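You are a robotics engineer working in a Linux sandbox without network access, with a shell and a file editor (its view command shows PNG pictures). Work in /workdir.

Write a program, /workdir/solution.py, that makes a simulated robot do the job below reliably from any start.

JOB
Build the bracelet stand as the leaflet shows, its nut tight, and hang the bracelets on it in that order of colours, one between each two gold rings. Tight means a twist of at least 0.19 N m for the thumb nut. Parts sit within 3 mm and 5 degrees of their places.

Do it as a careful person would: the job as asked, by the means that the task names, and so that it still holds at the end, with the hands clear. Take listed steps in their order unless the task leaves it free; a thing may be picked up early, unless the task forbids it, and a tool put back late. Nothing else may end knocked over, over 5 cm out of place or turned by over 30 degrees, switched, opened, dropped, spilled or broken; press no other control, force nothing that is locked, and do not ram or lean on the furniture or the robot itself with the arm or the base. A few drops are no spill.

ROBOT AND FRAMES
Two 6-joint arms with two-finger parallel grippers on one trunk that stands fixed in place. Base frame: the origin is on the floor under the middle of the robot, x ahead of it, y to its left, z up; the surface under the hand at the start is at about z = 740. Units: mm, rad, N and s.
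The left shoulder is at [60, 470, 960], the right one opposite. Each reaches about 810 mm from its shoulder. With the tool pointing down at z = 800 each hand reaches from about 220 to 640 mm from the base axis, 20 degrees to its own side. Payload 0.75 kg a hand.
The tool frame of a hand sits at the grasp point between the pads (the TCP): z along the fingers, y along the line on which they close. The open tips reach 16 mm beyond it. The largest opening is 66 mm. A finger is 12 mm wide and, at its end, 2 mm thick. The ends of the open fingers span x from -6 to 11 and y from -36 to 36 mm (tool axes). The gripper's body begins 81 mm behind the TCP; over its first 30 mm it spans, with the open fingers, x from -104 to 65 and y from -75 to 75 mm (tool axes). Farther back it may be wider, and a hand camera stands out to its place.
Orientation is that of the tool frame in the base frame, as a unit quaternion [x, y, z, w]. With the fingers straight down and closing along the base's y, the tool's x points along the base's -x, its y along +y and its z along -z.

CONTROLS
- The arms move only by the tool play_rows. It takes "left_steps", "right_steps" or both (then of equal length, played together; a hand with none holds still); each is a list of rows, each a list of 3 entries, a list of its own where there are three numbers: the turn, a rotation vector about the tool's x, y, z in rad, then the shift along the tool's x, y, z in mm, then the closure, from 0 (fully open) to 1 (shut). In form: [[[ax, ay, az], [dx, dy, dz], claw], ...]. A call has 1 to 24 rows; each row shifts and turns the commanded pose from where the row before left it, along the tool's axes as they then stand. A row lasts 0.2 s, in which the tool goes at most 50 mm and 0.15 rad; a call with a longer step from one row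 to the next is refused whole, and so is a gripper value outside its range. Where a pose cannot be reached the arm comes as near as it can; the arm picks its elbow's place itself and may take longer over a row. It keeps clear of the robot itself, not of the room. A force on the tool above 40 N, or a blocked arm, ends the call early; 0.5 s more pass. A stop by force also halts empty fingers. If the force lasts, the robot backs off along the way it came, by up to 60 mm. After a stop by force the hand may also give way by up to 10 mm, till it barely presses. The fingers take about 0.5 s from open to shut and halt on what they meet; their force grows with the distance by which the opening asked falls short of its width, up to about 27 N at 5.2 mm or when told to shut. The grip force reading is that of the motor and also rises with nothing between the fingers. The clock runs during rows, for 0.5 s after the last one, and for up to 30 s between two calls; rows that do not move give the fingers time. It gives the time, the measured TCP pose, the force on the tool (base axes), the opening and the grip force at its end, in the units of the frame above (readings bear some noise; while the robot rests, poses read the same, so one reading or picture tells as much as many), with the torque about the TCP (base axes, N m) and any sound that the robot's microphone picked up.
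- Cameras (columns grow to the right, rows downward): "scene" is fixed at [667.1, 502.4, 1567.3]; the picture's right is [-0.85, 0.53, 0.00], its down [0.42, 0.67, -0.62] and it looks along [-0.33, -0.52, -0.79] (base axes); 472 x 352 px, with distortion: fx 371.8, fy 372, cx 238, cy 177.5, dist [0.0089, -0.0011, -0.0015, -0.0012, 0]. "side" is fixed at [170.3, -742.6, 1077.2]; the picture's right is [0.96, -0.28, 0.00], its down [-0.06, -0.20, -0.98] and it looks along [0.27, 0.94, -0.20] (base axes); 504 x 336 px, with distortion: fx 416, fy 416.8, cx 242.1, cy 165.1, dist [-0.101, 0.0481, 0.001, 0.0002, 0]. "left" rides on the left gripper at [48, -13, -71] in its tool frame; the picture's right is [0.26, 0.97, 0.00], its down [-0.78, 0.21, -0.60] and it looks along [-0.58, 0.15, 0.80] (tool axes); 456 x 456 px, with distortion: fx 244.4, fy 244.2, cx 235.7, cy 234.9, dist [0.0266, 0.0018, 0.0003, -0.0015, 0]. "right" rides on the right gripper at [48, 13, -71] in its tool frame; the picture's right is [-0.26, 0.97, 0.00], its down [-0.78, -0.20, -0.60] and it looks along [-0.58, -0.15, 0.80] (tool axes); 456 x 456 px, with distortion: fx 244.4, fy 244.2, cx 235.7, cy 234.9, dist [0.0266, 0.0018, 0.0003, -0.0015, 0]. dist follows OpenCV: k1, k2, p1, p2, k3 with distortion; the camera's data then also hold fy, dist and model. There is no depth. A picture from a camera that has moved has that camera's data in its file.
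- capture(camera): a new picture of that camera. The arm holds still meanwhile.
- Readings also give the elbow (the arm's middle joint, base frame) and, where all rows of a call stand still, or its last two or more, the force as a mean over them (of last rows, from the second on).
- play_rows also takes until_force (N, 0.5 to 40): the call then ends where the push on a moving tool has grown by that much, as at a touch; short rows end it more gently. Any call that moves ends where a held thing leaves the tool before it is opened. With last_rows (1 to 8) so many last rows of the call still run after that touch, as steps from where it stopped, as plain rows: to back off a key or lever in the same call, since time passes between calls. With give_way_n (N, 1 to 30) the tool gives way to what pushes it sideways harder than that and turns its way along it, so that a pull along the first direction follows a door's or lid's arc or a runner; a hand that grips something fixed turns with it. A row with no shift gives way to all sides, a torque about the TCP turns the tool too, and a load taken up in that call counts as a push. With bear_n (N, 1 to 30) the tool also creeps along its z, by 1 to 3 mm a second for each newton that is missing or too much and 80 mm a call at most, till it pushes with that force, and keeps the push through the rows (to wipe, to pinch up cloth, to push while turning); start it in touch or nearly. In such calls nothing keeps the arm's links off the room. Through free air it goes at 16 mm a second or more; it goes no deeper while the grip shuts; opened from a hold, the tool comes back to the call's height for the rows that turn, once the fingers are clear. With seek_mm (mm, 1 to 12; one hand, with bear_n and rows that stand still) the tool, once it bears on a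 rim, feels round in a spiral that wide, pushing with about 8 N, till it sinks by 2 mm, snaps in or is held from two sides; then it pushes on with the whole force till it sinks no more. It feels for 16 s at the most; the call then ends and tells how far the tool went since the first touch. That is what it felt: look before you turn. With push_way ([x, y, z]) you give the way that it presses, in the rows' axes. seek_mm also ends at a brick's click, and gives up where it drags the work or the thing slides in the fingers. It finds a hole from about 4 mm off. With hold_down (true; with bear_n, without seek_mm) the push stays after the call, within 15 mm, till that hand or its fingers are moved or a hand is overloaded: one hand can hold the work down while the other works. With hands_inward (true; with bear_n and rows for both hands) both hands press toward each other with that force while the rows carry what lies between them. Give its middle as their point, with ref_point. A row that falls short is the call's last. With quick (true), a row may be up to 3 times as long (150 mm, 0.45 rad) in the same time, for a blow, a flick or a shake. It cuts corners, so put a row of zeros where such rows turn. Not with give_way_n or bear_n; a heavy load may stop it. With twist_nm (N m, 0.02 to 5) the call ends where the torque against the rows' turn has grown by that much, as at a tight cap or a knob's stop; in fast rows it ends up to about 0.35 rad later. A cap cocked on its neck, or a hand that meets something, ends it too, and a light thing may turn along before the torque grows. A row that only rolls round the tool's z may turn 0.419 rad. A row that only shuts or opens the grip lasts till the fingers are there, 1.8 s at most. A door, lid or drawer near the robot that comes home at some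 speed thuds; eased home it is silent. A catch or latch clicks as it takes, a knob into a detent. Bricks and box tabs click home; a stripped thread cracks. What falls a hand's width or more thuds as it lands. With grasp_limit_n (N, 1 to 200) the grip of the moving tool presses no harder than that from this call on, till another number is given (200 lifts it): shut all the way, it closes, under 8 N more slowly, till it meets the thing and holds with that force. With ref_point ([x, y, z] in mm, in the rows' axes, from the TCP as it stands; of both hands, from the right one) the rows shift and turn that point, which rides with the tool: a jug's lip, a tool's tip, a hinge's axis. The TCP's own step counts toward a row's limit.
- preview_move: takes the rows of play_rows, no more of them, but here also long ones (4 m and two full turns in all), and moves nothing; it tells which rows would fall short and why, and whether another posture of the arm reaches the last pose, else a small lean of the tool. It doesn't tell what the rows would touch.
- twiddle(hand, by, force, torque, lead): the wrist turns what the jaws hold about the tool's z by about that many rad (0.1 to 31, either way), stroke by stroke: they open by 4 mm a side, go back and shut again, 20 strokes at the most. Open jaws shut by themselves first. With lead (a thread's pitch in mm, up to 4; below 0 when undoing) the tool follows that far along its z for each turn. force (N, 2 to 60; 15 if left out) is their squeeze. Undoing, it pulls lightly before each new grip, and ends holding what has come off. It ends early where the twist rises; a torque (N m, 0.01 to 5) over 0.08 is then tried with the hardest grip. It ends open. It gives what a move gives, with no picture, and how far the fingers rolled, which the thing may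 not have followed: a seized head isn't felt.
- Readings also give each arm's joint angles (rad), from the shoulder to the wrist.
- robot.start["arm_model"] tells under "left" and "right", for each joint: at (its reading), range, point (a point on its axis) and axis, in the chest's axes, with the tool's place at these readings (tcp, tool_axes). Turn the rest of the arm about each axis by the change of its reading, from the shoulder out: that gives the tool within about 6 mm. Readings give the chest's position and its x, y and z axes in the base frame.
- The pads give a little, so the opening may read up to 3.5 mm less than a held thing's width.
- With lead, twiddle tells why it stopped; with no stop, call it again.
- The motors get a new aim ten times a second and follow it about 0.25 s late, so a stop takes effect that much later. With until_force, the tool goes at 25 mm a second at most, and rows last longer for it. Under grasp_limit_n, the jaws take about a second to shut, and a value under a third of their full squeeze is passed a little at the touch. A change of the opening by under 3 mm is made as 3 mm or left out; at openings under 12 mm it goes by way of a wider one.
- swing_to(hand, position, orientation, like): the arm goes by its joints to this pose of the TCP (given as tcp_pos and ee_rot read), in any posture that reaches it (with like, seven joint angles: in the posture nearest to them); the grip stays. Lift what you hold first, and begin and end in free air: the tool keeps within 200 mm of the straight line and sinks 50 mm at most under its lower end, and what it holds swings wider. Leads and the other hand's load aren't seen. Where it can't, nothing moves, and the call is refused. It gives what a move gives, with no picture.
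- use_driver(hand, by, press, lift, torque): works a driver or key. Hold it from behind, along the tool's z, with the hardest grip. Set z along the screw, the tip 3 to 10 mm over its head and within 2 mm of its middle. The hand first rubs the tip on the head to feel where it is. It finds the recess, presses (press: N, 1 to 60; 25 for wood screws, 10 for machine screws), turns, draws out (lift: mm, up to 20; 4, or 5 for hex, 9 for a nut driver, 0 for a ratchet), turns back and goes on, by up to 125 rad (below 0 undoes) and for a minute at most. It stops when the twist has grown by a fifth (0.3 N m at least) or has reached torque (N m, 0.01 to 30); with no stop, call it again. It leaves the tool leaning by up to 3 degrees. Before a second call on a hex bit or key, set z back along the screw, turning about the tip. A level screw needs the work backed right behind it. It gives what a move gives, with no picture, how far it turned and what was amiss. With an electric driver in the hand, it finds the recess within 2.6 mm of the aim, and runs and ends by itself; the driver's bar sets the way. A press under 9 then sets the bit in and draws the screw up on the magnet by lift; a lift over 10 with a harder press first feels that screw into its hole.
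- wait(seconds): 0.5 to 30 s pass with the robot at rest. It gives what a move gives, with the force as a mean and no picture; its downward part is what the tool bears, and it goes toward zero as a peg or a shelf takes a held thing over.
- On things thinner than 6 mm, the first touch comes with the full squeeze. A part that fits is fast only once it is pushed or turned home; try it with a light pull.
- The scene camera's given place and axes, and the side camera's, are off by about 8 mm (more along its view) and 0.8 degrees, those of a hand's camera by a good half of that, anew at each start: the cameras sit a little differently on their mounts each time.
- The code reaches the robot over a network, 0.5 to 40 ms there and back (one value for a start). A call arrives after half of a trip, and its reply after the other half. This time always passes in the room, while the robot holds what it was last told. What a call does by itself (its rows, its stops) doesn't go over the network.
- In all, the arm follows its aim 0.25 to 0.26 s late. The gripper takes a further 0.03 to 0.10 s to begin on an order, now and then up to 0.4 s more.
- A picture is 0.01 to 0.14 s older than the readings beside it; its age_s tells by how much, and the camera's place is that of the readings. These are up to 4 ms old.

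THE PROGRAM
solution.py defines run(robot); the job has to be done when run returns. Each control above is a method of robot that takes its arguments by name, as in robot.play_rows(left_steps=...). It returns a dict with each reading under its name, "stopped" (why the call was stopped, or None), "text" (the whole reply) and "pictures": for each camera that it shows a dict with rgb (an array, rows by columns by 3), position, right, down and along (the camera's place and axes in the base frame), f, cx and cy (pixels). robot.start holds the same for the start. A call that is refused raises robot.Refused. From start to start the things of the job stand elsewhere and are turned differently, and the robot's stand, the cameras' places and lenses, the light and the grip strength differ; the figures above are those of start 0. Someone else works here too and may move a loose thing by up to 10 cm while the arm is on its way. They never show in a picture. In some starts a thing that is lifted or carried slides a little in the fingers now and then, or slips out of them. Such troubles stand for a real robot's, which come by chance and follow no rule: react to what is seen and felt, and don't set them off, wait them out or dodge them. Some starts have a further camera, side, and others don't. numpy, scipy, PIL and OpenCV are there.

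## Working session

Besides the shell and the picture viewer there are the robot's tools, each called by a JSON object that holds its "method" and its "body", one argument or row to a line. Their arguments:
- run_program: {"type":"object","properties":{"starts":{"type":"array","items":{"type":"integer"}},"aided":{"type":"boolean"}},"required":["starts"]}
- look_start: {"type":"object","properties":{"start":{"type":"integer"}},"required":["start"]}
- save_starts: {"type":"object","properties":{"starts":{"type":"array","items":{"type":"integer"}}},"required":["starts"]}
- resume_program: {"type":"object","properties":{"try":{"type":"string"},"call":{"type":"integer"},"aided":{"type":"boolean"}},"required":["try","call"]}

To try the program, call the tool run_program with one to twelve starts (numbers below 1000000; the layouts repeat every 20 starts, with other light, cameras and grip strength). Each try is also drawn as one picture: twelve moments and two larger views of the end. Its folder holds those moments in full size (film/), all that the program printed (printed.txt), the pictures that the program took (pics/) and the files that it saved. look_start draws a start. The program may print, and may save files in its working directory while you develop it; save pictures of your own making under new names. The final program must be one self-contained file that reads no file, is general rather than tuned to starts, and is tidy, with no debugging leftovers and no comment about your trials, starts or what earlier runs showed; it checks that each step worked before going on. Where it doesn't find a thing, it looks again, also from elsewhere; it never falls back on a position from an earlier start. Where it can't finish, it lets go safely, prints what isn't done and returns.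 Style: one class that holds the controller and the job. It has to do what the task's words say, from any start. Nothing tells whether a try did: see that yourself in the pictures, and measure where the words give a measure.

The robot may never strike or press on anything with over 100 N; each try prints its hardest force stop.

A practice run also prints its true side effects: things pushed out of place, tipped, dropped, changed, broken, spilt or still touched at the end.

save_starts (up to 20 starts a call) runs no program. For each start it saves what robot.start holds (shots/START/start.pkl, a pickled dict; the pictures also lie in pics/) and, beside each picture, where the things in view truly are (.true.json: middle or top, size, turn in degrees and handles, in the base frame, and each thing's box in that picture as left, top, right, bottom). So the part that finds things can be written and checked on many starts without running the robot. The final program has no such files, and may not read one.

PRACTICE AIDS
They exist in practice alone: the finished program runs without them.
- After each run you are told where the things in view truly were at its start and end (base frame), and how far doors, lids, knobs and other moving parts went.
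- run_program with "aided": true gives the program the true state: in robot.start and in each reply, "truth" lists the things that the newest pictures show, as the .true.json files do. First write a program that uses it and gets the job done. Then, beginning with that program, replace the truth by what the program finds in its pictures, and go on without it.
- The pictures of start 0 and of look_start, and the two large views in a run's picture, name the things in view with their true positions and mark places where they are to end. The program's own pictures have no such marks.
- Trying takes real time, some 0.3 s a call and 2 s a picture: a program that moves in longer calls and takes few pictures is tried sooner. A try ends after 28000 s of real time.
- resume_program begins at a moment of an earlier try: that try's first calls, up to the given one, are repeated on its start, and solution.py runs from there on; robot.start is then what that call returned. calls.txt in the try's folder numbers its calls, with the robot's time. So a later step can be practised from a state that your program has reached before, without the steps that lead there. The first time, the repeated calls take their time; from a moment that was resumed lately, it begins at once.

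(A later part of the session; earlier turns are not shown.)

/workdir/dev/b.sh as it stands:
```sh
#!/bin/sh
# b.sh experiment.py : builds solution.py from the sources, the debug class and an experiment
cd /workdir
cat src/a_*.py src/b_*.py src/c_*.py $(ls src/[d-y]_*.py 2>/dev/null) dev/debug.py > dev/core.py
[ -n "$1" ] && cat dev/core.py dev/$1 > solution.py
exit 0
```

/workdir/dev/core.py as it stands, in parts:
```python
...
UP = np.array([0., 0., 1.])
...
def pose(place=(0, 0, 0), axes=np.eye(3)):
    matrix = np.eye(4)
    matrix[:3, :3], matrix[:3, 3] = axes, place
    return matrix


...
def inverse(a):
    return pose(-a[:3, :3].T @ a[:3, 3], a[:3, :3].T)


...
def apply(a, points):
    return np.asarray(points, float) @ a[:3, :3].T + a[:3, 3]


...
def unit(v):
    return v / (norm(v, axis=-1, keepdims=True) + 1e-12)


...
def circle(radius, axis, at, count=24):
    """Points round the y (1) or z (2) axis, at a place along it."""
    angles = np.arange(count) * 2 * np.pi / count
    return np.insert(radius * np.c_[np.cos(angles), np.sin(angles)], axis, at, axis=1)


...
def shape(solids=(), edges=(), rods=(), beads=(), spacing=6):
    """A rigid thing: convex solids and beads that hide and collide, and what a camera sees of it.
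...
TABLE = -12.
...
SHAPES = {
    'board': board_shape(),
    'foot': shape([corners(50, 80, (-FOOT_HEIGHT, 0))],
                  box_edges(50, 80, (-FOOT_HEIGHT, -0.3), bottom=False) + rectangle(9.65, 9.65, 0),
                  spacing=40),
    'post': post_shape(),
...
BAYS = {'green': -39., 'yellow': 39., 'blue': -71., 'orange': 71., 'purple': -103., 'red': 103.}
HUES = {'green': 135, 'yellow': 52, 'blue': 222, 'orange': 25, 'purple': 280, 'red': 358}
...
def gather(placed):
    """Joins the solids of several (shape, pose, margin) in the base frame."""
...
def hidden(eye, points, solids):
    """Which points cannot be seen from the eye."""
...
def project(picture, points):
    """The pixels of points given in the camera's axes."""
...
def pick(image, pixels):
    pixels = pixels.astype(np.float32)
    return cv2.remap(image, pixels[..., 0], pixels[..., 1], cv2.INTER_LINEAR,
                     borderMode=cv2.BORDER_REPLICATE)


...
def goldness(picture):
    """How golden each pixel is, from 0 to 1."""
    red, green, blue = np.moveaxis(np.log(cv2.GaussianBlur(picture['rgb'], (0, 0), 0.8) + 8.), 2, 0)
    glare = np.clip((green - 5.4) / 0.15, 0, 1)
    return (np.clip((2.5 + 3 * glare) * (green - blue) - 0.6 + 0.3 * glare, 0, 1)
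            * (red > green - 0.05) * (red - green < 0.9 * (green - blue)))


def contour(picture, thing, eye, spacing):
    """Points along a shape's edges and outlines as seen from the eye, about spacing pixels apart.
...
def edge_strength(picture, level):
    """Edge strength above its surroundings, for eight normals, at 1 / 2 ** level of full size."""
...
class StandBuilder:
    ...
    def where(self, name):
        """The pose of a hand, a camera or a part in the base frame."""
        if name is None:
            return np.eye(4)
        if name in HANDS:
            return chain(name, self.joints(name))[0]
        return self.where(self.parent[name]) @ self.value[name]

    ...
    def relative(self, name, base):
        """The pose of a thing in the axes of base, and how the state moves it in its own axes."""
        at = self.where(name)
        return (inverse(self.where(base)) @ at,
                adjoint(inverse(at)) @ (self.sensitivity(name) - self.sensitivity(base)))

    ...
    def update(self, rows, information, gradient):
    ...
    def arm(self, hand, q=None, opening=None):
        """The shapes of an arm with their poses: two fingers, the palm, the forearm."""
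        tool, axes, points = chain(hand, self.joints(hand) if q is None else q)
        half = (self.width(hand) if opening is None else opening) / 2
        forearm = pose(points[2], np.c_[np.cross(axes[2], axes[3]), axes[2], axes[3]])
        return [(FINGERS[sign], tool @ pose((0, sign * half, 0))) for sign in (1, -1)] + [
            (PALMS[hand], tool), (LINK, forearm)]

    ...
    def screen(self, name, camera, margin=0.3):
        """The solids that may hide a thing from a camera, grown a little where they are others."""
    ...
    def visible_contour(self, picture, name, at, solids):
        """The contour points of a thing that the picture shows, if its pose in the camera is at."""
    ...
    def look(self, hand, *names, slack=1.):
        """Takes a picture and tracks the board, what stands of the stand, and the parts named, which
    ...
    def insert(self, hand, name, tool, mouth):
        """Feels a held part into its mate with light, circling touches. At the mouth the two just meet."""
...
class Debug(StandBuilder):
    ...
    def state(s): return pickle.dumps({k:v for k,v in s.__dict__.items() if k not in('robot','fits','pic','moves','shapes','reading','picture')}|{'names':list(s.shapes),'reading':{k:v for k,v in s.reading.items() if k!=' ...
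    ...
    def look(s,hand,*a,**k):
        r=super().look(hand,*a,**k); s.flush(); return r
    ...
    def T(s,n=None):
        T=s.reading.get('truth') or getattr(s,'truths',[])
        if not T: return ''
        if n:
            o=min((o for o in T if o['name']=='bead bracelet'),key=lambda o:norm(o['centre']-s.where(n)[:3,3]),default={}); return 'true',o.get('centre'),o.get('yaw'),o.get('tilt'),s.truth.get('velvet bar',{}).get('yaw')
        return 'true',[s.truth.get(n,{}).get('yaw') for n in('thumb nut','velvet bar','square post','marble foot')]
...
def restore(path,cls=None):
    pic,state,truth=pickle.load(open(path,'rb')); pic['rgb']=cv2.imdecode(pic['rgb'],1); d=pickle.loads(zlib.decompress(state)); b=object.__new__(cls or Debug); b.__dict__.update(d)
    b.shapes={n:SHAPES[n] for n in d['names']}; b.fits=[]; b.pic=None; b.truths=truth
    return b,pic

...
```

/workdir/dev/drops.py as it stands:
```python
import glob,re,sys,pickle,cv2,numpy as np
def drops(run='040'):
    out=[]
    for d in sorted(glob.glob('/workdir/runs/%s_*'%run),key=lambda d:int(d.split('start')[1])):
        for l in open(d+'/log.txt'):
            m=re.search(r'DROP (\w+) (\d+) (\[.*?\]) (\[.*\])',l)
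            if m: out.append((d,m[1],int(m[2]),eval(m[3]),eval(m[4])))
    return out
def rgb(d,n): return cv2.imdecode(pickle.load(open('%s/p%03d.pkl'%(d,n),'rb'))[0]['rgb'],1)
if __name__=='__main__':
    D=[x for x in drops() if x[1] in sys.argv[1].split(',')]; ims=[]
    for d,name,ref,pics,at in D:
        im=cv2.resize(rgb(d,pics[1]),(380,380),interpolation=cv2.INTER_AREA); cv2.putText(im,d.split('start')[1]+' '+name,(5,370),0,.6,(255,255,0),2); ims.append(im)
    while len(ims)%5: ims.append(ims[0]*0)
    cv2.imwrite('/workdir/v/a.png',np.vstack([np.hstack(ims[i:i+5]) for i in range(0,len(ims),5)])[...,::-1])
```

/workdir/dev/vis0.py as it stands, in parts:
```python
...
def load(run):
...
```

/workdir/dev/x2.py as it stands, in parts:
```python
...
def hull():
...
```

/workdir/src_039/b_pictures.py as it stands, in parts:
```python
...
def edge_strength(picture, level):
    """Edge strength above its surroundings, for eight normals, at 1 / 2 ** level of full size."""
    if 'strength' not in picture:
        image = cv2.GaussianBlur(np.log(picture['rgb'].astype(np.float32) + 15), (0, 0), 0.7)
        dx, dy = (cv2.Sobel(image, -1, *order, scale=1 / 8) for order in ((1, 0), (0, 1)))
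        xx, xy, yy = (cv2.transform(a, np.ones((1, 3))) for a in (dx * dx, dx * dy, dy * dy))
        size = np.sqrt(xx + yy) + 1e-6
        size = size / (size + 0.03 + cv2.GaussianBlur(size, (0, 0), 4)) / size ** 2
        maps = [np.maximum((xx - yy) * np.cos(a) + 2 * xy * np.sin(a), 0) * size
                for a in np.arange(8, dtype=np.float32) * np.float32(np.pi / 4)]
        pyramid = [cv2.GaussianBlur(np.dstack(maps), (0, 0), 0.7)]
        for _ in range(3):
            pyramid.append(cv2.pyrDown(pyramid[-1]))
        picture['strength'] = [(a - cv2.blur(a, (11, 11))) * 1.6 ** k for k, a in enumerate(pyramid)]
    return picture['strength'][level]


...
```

View /workdir/v/a.png

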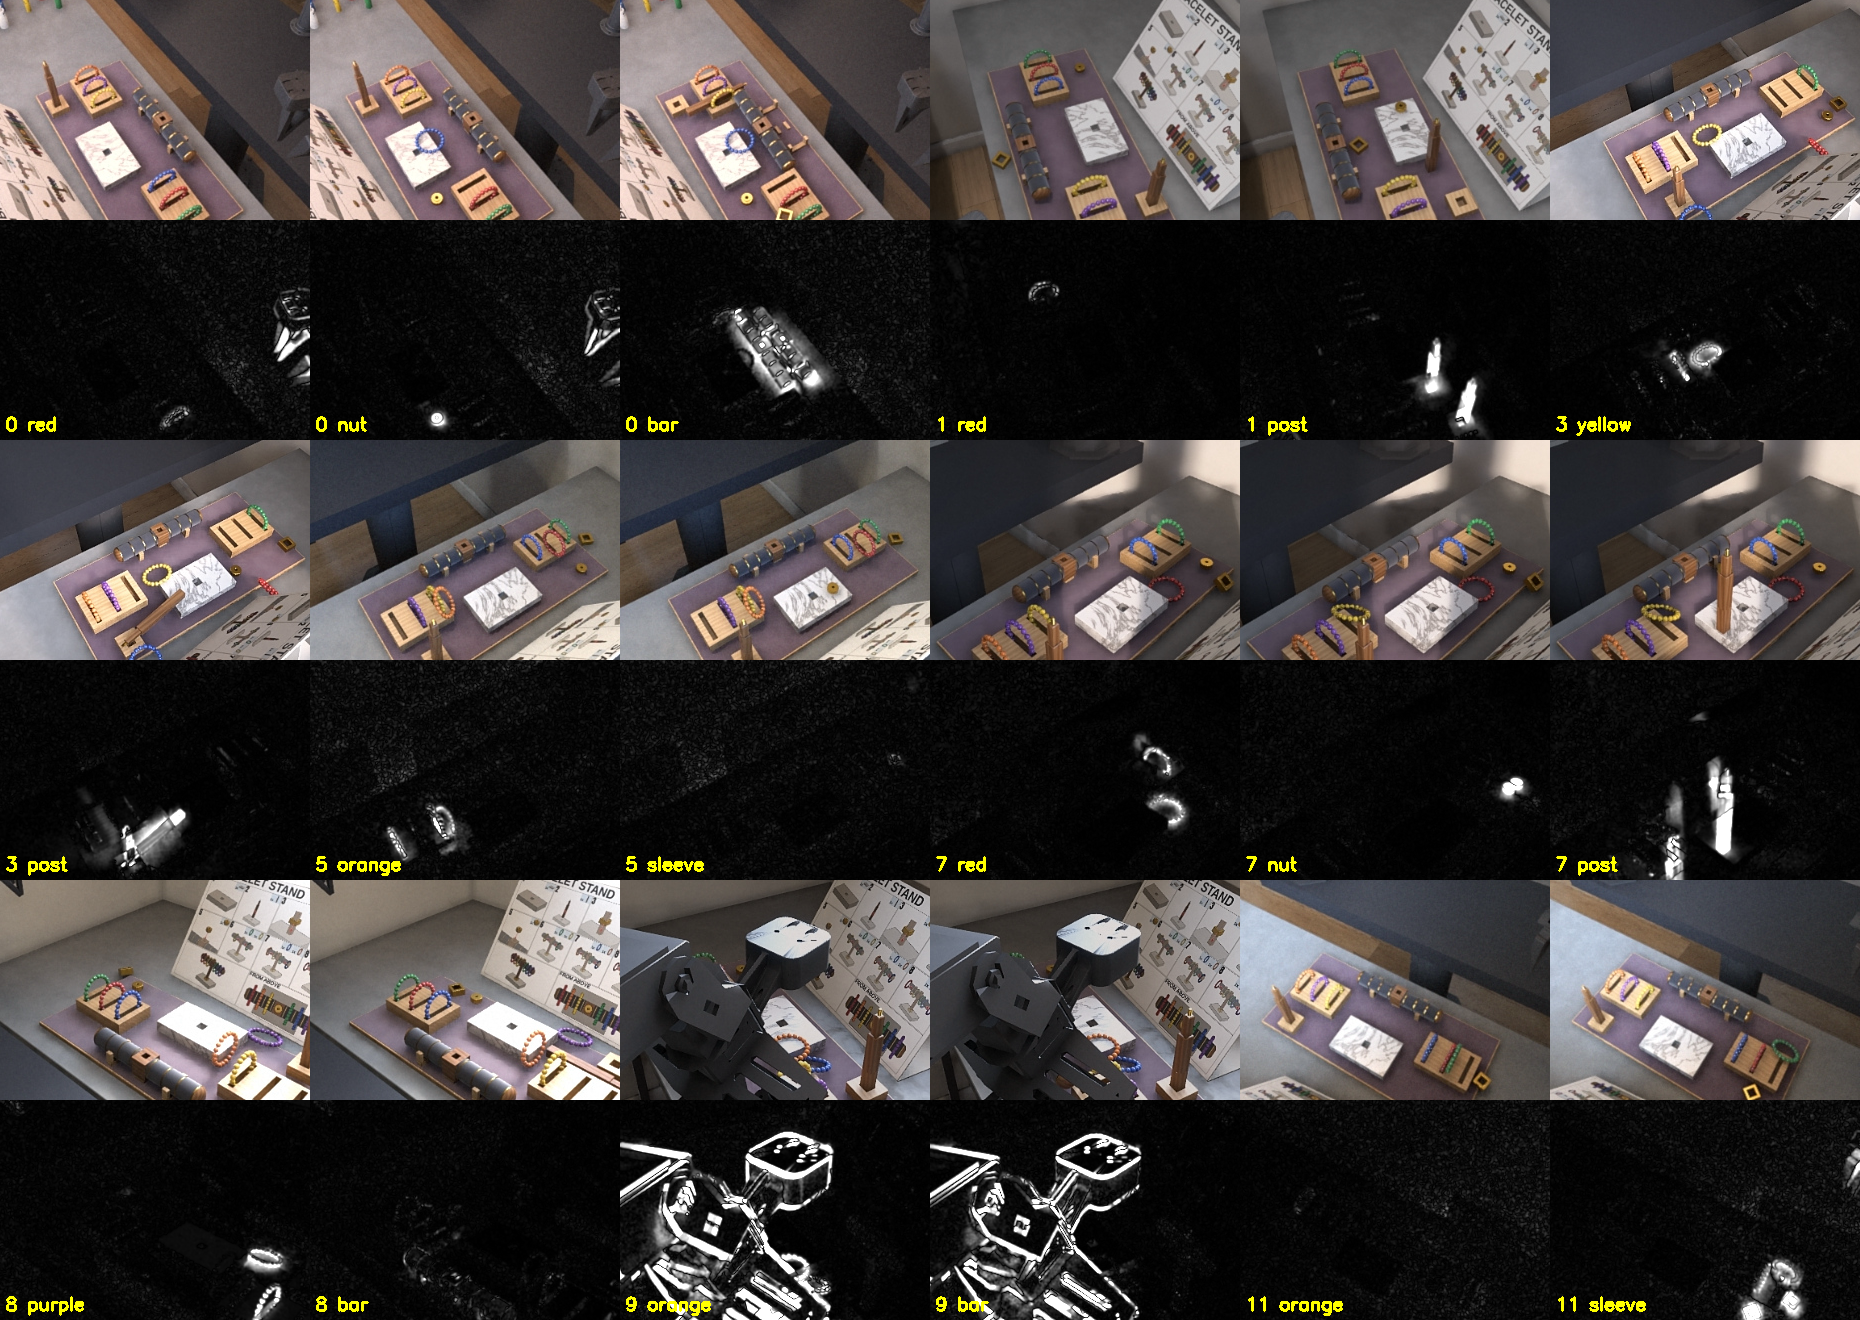

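```bash
cd /workdir; cat > dev/prep.py <<'E'
import sys; sys.path.insert(0,'/workdir/dev')
from core import *
import drops as DR, os
os.chdir('/workdir/v')
TN={'post':'square post','bar':'velvet bar','sleeve':'square sleeve','nut':'thumb nut'}
out=[]
for d,name,ref,pics,at in DR.drops():
    views=[]; 
    def truths(n): return pickle.load(open('%s/p%03d.pkl'%(d,n),'rb'))[2]
    after=[o for n in pics for o in truths(n) if o['name']==TN.get(name,'bead bracelet')]
    for n in pics[1:]:
        b,pic=restore('%s/p%03d.pkl'%(d,n)); b.capture=lambda c,pic=pic:pic; b.note=lambda *a:0
        try: b.look(pic['camera'].split()[0])
        except Mishap: pass
        views.append((b.state(),{k:v for k,v in pic.items() if k not in('strength','linear')}))
    if name in BAYS:
        r,_=restore('%s/p%03d.pkl'%(d,ref)); old=r.where(name)[:3,3]
        before=[np.array(o['centre']) for k in range(max(ref-3,1),ref+1) if os.path.exists('%s/p%03d.pkl'%(d,k)) for o in truths(k) if o['name']=='bead bracelet' and norm(o['centre']-old)>15]+[r.where(n)[:3,3] for n in r.shapes if n in BAYS and n!=name]
        after=[o for o in after if min(norm(o['centre']-p) for p in before)>10]
    t=apply(inverse(b.where('board')),after[0]['centre']) if after else None
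    B=[o['centre'] for n in [ref]+pics for o in truths(n) if o['name']=='bracelet board']
    if after and B: t=np.array(after[0]['centre'])-(B[0][0],B[0][1],752)
    print(len(out),d[-8:],name,at,t,after and after[0].get('tilt'),len(views))
    out.append((d,name,at,t,views))
pickle.dump(out,open('/workdir/dev/drops.pkl','wb'))
E
python dev/prep.py | cut -c1-100; ls -la dev/drops.pkl
```

```text
Traceback (most recent call last):
  File "/workdir/dev/prep.py", line 15, in <module>
    views.append((b.state(),{k:v for k,v in pic.items() if k not in('strength','linear')}))
                  ~~~~~~~^^
  File "/workdir/dev/core.py", line 1847, in state
    def state(s): return pickle.dumps({k:v for k,v in s.__dict__.items() if k not in('robot','fits','pic','moves','shapes','reading','picture')}|{'names':list(s.shapes),'reading':{k:v for k,v in s.reading.items() if k!='pictures'}})
                         ~~~~~~~~~~~~^^^^^^^^^^^^^^^^^^^^^^^^^^^^^^^^^^^^^^^^^^^^^^^^^^^^^^^^^^^^^^^^^^^^^^^^^^^^^^^^^^^^^^^^^^^^^^^^^^^^^^^^^^^^^^^^^^^^^^^^^^^^^^^^^^^^^^^^^^^^^^^^^^^^^^^^^^^^^^^^^^^^^^^^^^^^^^^^^^^^^^^^^^^^^^^^^^^
_pickle.PicklingError: Can't pickle <function <lambda> at 0x7f4656fb5620>: attribute lookup <lambda> on __main__ failed
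ls: cannot access 'dev/drops.pkl': No such file or directory
```

```bash
cd /workdir; sed -i 's/        views.append((b.state()/        del b.capture,b.note\n        views.append((b.state()/' dev/prep.py; python dev/prep.py | cut -c1-100; ls -la dev/drops.pkl
```

```text
0 0_start0 red [-9.0, 195.0, 85.0] [ -7. 194.  40.] 88 2
1 0_start0 green [-10.0, 244.0, 85.0] [ -9. 244.  40.] 89 2
2 0_start0 blue [17.0, 33.0, 158.0] [ 18. -10.  31.] 0 2
3 0_start0 nut [78.0, 92.0, 205.0] [ 77. 126.   8.] 180 2
4 0_start0 sleeve [35.0, 217.0, 130.0] [ 35. 218.  36.] 0 2
5 0_start0 post [94.0, -159.0, 83.0] [   2. -159.   37.] 90 2
6 0_start0 bar [-51.0, -1.0, 166.0] [-50.  -9.  34.] 11 2
7 0_start1 blue [-8.0, 145.0, 86.0] [ -9. 144.  40.] 89 2
8 0_start1 purple [-7.0, -194.0, 85.0] [  -6. -197.   40.] 86 2
9 0_start1 red [-1.0, 194.0, 107.0] [ -5. 193.  40.] 86 2
10 0_start1 nut [72.0, 52.0, 219.0] [69. 55. 34.] 0 2
11 0_start1 sleeve [-68.0, 3.0, 163.0] [-54.   1.   8.] 180 2
12 0_start1 post [82.0, -106.0, 99.0] [  79. -107.   92.] 0 2
13 0_start3 blue [55.0, -156.0, 147.0] [ 157. -203.   10.] 31 2
14 0_start3 red [49.0, 175.0, 167.0] [167. 137.  18.] 51 2
15 0_start3 yellow [-0.0, -98.0, 115.0] [-11. -68.  19.] 155 2
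16 0_start3 nut [79.0, 108.0, 192.0] [ 79. 107.   8.] 0 2
17 0_start3 sleeve [86.0, 273.0, 56.0] [ 85. 273.   8.] 0 2
18 0_start3 post [67.0, -35.0, 78.0] [  88. -140.   32.] 93 2
19 0_start3 bar [-68.0, -0.0, 142.0] [-57.  -3.  43.] 53 2
20 0_start5 red [27.0, 185.0, 172.0] [ 27. 184.  66.] 90 2
21 0_start5 orange [8.0, -147.0, 134.0] [  15. -135.   58.] 126 2
22 0_start5 blue [-6.0, 147.0, 86.0] [ -6. 147.  40.] 93 2
23 0_start5 nut [71.0, 45.0, 221.0] [74. 48. 34.] 0 2
24 0_start5 sleeve [29.0, 320.0, 40.0] [ 28. 321.  -4.] 0 2
25 0_start5 post [90.0, -152.0, 86.0] [  90. -153.   92.] 0 2
26 0_start5 bar [-9.0, 2.0, 215.0] [-27. -17.  34.] 83 2
27 0_start7 red [33.0, 178.0, 177.0] [ 77. 121.   5.] 0 2
28 0_start7 orange [-8.0, -245.0, 84.0] [  -8. -245.   40.] 90 2
29 0_start7 yellow [8.0, -53.0, 146.0] [ -44. -117.   20.] 28 2
30 0_start7 nut [91.0, 222.0, 83.0] [ 91. 220.   8.] 0 2
31 0_start7 sleeve [84.0, 55.0, 215.0] [-51.  71.   8.] 0 2
32 0_start7 bar [-105.0, 2.0, 76.0] [-104.    2.   28.] 0 2
33 0_start7 post [72.0, -68.0, 90.0] [ 73. -68. 118.] 0 2
34 0_start8 orange [17.0, -87.0, 159.0] [ 20. -86.  38.] 91 2
35 0_start8 blue [-9.0, 145.0, 85.0] [ -8. 145.  40.] 90 2
36 0_start8 purple [54.0, -170.0, 160.0] [145. -99.   2.] 164 2
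37 0_start8 sleeve [114.0, 211.0, 143.0] [105. 200.   8.] 0 2
38 0_start8 post [77.0, -79.0, 94.0] [  65. -180.    9.] 90 2
39 0_start8 bar [-106.0, -1.0, 70.0] [-105.   -1.   28.] 0 2
40 0_start9 red [-8.0, 193.0, 85.0] [ -7. 197.  40.] 93 2
41 0_start9 blue [41.0, -76.0, 178.0] [  50. -118.   19.] 26 2
42 0_start9 orange [29.0, -31.0, 174.0] [ 33. -72.  31.] 0 2
43 0_start9 nut [88.0, 233.0, 53.0] [ 88. 232.   8.] 0 2
44 0_start9 sleeve [-22.0, 103.0, 50.0] [-23. 103.   8.] 0 2
45 0_start9 bar [-83.0, -2.0, 115.0] [-59.  -6.  33.] 83 2
46 0_start9 post [81.0, -113.0, 97.0] [155. -46.  -3.] 90 2
47 _start11 green [-3.0, 209.0, 107.0] [ -2. 208.  66.] 90 2
48 _start11 orange [-10.0, -244.0, 86.0] [  -7. -245.   40.] 90 2
49 _start11 yellow [-9.0, -144.0, 85.0] [  -7. -143.   40.] 94 2
50 _start11 nut [109.0, 224.0, 51.0] [110. 225.   8.] 0 2
51 _start11 sleeve [15.0, 205.0, 145.0] [ 68. 218.   8.] 180 2
52 _start11 bar [24.0, 3.0, 231.0] [25.  2. 46.] 1 2
53 _start11 post [97.0, -178.0, 70.0] [196. -84.  -3.] 90 2
54 _start12 purple [-6.0, -192.0, 100.0] [  -4. -197.   40.] 86 2
55 _start12 green [20.0, 73.0, 165.0] [22. 31. 31.] 0 2
56 _start12 red [-8.0, 195.0, 85.0] [ -6. 195.  40.] 90 2
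57 _start12 nut [85.0, 228.0, 53.0] [ 85. 227.   8.] 0 2
58 _start12 sleeve [-124.0, 182.0, 63.0] [-124.  181.    8.] 0 2
59 _start12 bar [-35.0, 0.0, 187.0] [-33.   0.  46.] 1 2
60 _start18 purple [-8.0, -195.0, 86.0] [  -6. -194.   40.] 92 2
61 _start18 yellow [25.0, 30.0, 174.0] [26. 77. 22.] 148 2
62 _start18 nut [97.0, 226.0, 52.0] [ 97. 226.   8.] 0 2
63 _start18 sleeve [93.0, 146.0, 100.0] [ 93. 146.   8.] 0 2
64 _start18 post [103.0, -209.0, 45.0] [ 103. -210.   94.] 0 2
65 _start18 bar [-66.0, -2.0, 147.0] [-22.  -9.  34.] 143 2
-rw-r--r-- 1 agent agent 101165817 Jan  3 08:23 dev/drops.pkl
```

```bash
cd /workdir; cat > dev/hunt.py <<'E'
import sys; sys.path.insert(0,'/workdir/dev')
from core import *
import core
os.chdir('/workdir/v')
def load(state,pic):
    d=pickle.loads(state); b=object.__new__(Debug); b.__dict__.update(d); b.shapes={n:SHAPES[n] for n in d['names']}; b.fits=[]; b.pic=None; b.note=lambda *a:0
    return b,dict(pic)
def tint(picture,name):
    if name in ('sleeve','nut'): return goldness(picture).astype(np.float32)
    h,s,v=cv2.split(cv2.cvtColor(cv2.GaussianBlur(picture['rgb'].astype(np.float32)+8,(0,0),.8),cv2.COLOR_RGB2HSV))
    if name in HUES: return np.clip(2-abs((h-HUES[name]+180)%360-180)/10,0,1)*np.clip((s-.3)*5,0,1)
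    return h*0
def aspects(picture,thing,random,count=48):
    ways=unit(random.normal(size=(200,3))); middle=(thing.points.min(0)+thing.points.max(0))/2
    solids=gather([(thing,np.eye(4),-.35)]); out=[]
    for way in ways:
        eye=middle+260*way
        p,t,_=contour(picture,thing,eye,2)
        keep=np.flatnonzero(~hidden(eye,p,solids)); keep=keep[np.linspace(0,len(keep)-1,count).astype(int)]
        out.append((p[keep]-middle,t[keep]))
    return ways,np.float32(out),middle
def hunt(name,views,place,random,N=200000,W=.15):
    thing=SHAPES[name]; ways,looks,middle=aspects(views[0][0],thing,random)
    body=np.float32(random.permutation(thing.points)[:24]-middle); hull=thing.points[ConvexHull(thing.points).vertices]-middle
    tints=[[cv2.GaussianBlur(tint(p,name),(0,0),.7*2**l) for l in range(3)] for p,_ in views]
    def rate(R,t,level):
        total=0
        for (picture,camera),tn in zip(views,tints):
            Rc=np.float32(R.transpose(0,2,1)@camera[:3,:3]); tc=np.float32(apply(inverse(camera),t))[:,None]
            look=looks[(np.einsum('nij,nj->ni',Rc,-tc[:,0])@ways.T).argmax(1)]
            P=look[:,0]@Rc+tc; T=look[:,1]@Rc
            along=T[...,:2]*P[...,2:]-P[...,:2]*T[...,2:]
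            bins=np.rint(np.arctan2(along[...,1],along[...,0])*8/np.pi+4).astype(int)%8
            S=edge_strength(picture,level); px=project(picture,P)/2**level+.5
            u,v=(np.clip(px[...,k],0,S.shape[1-k]-1).astype(int) for k in (0,1))
            s=S[v,u,bins].mean(1)+W*pick(tn[level],project(picture,body@Rc+tc)).mean(1)
            total=total+np.sqrt(np.maximum(s,0)+.02)
        return total
    best=[]
    for _ in range(N//10000):
        n=10000
        R=(Rotation.from_rotvec(UP*random.uniform(0,2*np.pi,(n,1)))*Rotation.from_rotvec(random.normal(size=(n,3))*random.uniform(0,.7,(n,1))**2)*Rotation.create_group('O')[random.integers(24,size=n)]).as_matrix()
        t=np.c_[place+random.normal(size=(n,2))*65,random.uniform(TABLE,30,n)-(R[:,2]@hull.T).min(1)]
        s=rate(R,t,2); k=np.argsort(-s)[:150]; best.append((R[k],t[k]))
    R,t=(np.concatenate(a) for a in zip(*best))
    lever=np.sqrt(hull.var(0).sum()-hull.var(0))
    for size in 6*.85**np.arange(16):
        level=int(np.clip(np.log2(size/.65),0,2)); s=rate(R,t,level)
        for _ in range(20):
            n=len(t); sz=size*random.uniform(.2,1.2,(n,1))
            R2=R@Rotation.from_rotvec(random.normal(size=(n,3))*sz/lever).as_matrix(); t2=t+random.normal(size=(n,3))*sz
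            s2=rate(R2,t2,level)-((t2[:,2]+(R2[:,2]@hull.T).min(1))<TABLE-4); k=s2>s; R[k],t[k],s[k]=R2[k],t2[k],s2[k]
        k=np.argsort(-s)[:int(len(s)*.75)]; R,t,s=R[k],t[k],s[k]
    return [pose(b,a)@pose(-middle) for a,b in zip(R,t)],s,t
if __name__=='__main__':
    D=pickle.load(open('/workdir/dev/drops.pkl','rb')); sel=sys.argv[1].split(','); ims=[]
    for i,(d,name,at,true,V) in enumerate(D):
        if not(name in sel or str(i) in sel or ('br' in sel and name in BAYS)): continue
        L=[load(*v) for v in V]; views=[(p,b.relative(p['camera'],'board')[0]) for b,p in L]
        t0=time.time(); poses,s,t=hunt(name,views,np.array(at[:2]),np.random.default_rng(0))
        e=norm(t-true,axis=1); print(i,name,true,'err %.1f'%e[0],'s %.3f'%s[0],'first good',np.flatnonzero(e<6)[:1],'n good',(e<6).sum(),'of',len(e),'%.0fs'%(time.time()-t0),flush=True)
E
(python dev/hunt.py post,bar,nut > v/h1.txt & python dev/hunt.py sleeve,2,13,14,15,20,21,27,29,34,36,41,47,54,61 > v/h2.txt; wait); cat v/h1.txt v/h2.txt
```

```text
3 nut [ 77. 126.   8.] err 2.6 s 1.187 first good [0] n good 29 of 29 19s
5 post [   2. -159.   37.] err 19.1 s 0.765 first good [] n good 0 of 29 18s
6 bar [-50.  -9.  34.] err 1.1 s 0.885 first good [0] n good 29 of 29 19s
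10 nut [69. 55. 34.] err 2.3 s 1.307 first good [0] n good 29 of 29 16s
12 post [  79. -107.   92.] err 1.3 s 0.996 first good [0] n good 29 of 29 16s
16 nut [ 79. 107.   8.] err 1.5 s 1.330 first good [0] n good 29 of 29 14s
18 post [  88. -140.   32.] err 84.6 s 0.895 first good [] n good 0 of 29 14s
19 bar [-57.  -3.  43.] err 0.6 s 0.831 first good [0] n good 12 of 29 16s
23 nut [74. 48. 34.] err 2.3 s 1.267 first good [0] n good 29 of 29 19s
25 post [  90. -153.   92.] err 1.2 s 0.999 first good [0] n good 29 of 29 21s
26 bar [-27. -17.  34.] err 1.4 s 0.851 first good [0] n good 27 of 29 19s
30 nut [ 91. 220.   8.] err 0.8 s 1.223 first good [0] n good 29 of 29 17s
32 bar [-104.    2.   28.] err 1.2 s 0.854 first good [0] n good 27 of 29 17s
33 post [ 73. -68. 118.] err 0.9 s 0.970 first good [0] n good 29 of 29 15s
38 post [  65. -180.    9.] err 59.0 s 0.918 first good [] n good 0 of 29 17s
39 bar [-105.   -1.   28.] err 0.8 s 0.919 first good [0] n good 28 of 29 18s
43 nut [ 88. 232.   8.] err 1.4 s 1.298 first good [0] n good 29 of 29 16s
45 bar [-59.  -6.  33.] err 1.5 s 0.811 first good [0] n good 23 of 29 17s
46 post [155. -46.  -3.] err 1.8 s 0.900 first good [0] n good 1 of 29 14s
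50 nut [110. 225.   8.] err 2.8 s 1.252 first good [0] n good 29 of 29 13s
52 bar [25.  2. 46.] err 3.0 s 0.828 first good [0] n good 29 of 29 12s
53 post [196. -84.  -3.] err 3.1 s 0.965 first good [0] n good 1 of 29 12s
57 nut [ 85. 227.   8.] err 1.7 s 1.262 first good [0] n good 29 of 29 12s
59 bar [-33.   0.  46.] err 1.8 s 0.813 first good [0] n good 29 of 29 12s
62 nut [ 97. 226.   8.] err 3.0 s 1.277 first good [0] n good 29 of 29 7s
64 post [ 103. -210.   94.] err 0.5 s 0.905 first good [0] n good 11 of 29 7s
65 bar [-22.  -9.  34.] err 1.3 s 0.897 first good [0] n good 25 of 29 8s
2 blue [ 18. -10.  31.] err 1.5 s 1.081 first good [0] n good 29 of 29 18s
4 sleeve [ 35. 218.  36.] err 0.7 s 1.058 first good [0] n good 29 of 29 18s
11 sleeve [-54.   1.   8.] err 2.3 s 1.150 first good [0] n good 29 of 29 19s
13 blue [ 157. -203.   10.] err 168.1 s 0.754 first good [] n good 0 of 29 17s
14 red [167. 137.  18.] err 1.5 s 0.990 first good [0] n good 29 of 29 16s
15 yellow [-11. -68.  19.] err 0.9 s 1.134 first good [0] n good 29 of 29 15s
17 sleeve [ 85. 273.   8.] err 3.6 s 1.173 first good [0] n good 29 of 29 13s
20 red [ 27. 184.  66.] err 0.9 s 1.127 first good [0] n good 29 of 29 16s
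21 orange [  15. -135.   58.] err 0.7 s 1.018 first good [0] n good 27 of 29 18s
24 sleeve [ 28. 321.  -4.] err 1.5 s 1.198 first good [0] n good 29 of 29 18s
27 red [ 77. 121.   5.] err 1.7 s 1.032 first good [0] n good 29 of 29 16s
29 yellow [ -44. -117.   20.] err 0.7 s 1.081 first good [0] n good 29 of 29 18s
31 sleeve [-51.  71.   8.] err 124.5 s 0.881 first good [] n good 0 of 29 14s
34 orange [ 20. -86.  38.] err 1.2 s 1.130 first good [0] n good 29 of 29 17s
36 purple [145. -99.   2.] err 164.5 s 0.774 first good [1] n good 20 of 29 18s
37 sleeve [105. 200.   8.] err 1.0 s 1.155 first good [0] n good 29 of 29 16s
41 blue [  50. -118.   19.] err 2.6 s 1.066 first good [0] n good 29 of 29 17s
44 sleeve [-23. 103.   8.] err 0.5 s 1.128 first good [0] n good 29 of 29 17s
47 green [ -2. 208.  66.] err 1.4 s 0.791 first good [0] n good 12 of 29 16s
51 sleeve [ 68. 218.   8.] err 2.7 s 1.162 first good [0] n good 29 of 29 12s
54 purple [  -4. -197.   40.] err 1.1 s 0.867 first good [0] n good 26 of 29 13s
58 sleeve [-124.  181.    8.] err 1.6 s 1.132 first good [0] n good 29 of 29 12s
61 yellow [26. 77. 22.] err 1.2 s 1.197 first good [0] n good 29 of 29 13s
63 sleeve [ 93. 146.   8.] err 0.7 s 1.186 first good [0] n good 29 of 29 12s
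```

```bash
cd /workdir; python - <<'E'
import re
s=open('src/b_pictures.py').read()
s=s.replace("size = size / (size + 0.03 + cv2.GaussianBlur(size, (0, 0), 4)) / size ** 2\n","size = picture.get('unknown', 1) / (size + 0.03 + cv2.GaussianBlur(size, (0, 0), 4)) / size\n")
open('src/b_pictures.py','w').write(s)
s=open('dev/hunt.py').read()
s=s.replace("def aspects(","""def masked(self,picture):
    unknown=np.ones(picture['rgb'].shape[:2],np.float32); camera=picture['camera']
    for name in self.shapes:
        at=self.relative(name,camera)[0]
        points=self.visible_contour(picture,name,at,self.screen(name,camera))[0]
        for pixel in project(picture,apply(at,points)).round().astype(int): cv2.circle(unknown,pixel,4,0,-1)
    for thing,at in self.arm(self.parent[camera])[:2]:
        P=apply(inverse(self.where(camera))@at,thing.points[thing.points[:,2]>-40])
        cv2.fillConvexPoly(unknown,cv2.convexHull(project(picture,P).astype(np.int32)),0)
    p=dict(picture,unknown=cv2.erode(unknown,np.ones((1,1)))); p.pop('strength',0); return p
def aspects(""")
s=s.replace("cv2.GaussianBlur(tint(p,name),","cv2.GaussianBlur(tint(p,name)*p['unknown'],")
s=s.replace("views=[(p,b.rel","views=[(masked(b,p),b.rel")
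s=s.replace("    return h*0","    if name=='post': return .3*np.clip(2-abs((h-15+180)%360-180)/12,0,1)*np.clip((s-.15)*5,0,1)\n    return h*0")
open('dev/hunt.py','w').write(s)
E
sh dev/b.sh; cat > dev/t14.py <<'E'
import sys; sys.path.insert(0,'/workdir/dev')
from hunt import *
D=pickle.load(open('/workdir/dev/drops.pkl','rb')); ims=[]
for i in map(int,sys.argv[1:]):
    d,name,at,true,V=D[i]; L=[load(*v) for v in V]; views=[(masked(b,p),b.relative(p['camera'],'board')[0]) for b,p in L]
    poses,s,t=hunt(name,views,np.array(at[:2]),np.random.default_rng(0)); e=norm(t-true,axis=1); print(i,name,'err %.1f'%e[0],'s %.3f'%s[0],(e<6).sum())
    for p,c in views:
        im=(p['rgb']*(.6+.4*p['unknown'][...,None])).astype(np.uint8); A=inverse(c)@poses[0]
        for u in project(p,apply(A,contour(p,SHAPES[name],inverse(A)[:3,3],4)[0])): cv2.circle(im,u.round().astype(int),0,(0,255,0),-1)
        cv2.circle(im,project(p,apply(inverse(c),true)).astype(int),4,(255,0,0),1); ims.append(im)
while len(ims)%4: ims.append(ims[0]*0)
cv2.imwrite('/workdir/v/a.png',np.vstack([np.hstack(ims[i:i+4]) for i in range(0,len(ims),4)])[...,::-1])
E
python dev/t14.py 5 18 38 13 31 36
```

```text
5 post err 96.5 s 0.740 0
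18 post err 2.0 s 0.918 3
38 post err 50.9 s 1.001 2
13 blue err 234.2 s 0.585 0
31 sleeve err 51.0 s 0.804 0
36 purple err 131.2 s 0.727 14
```

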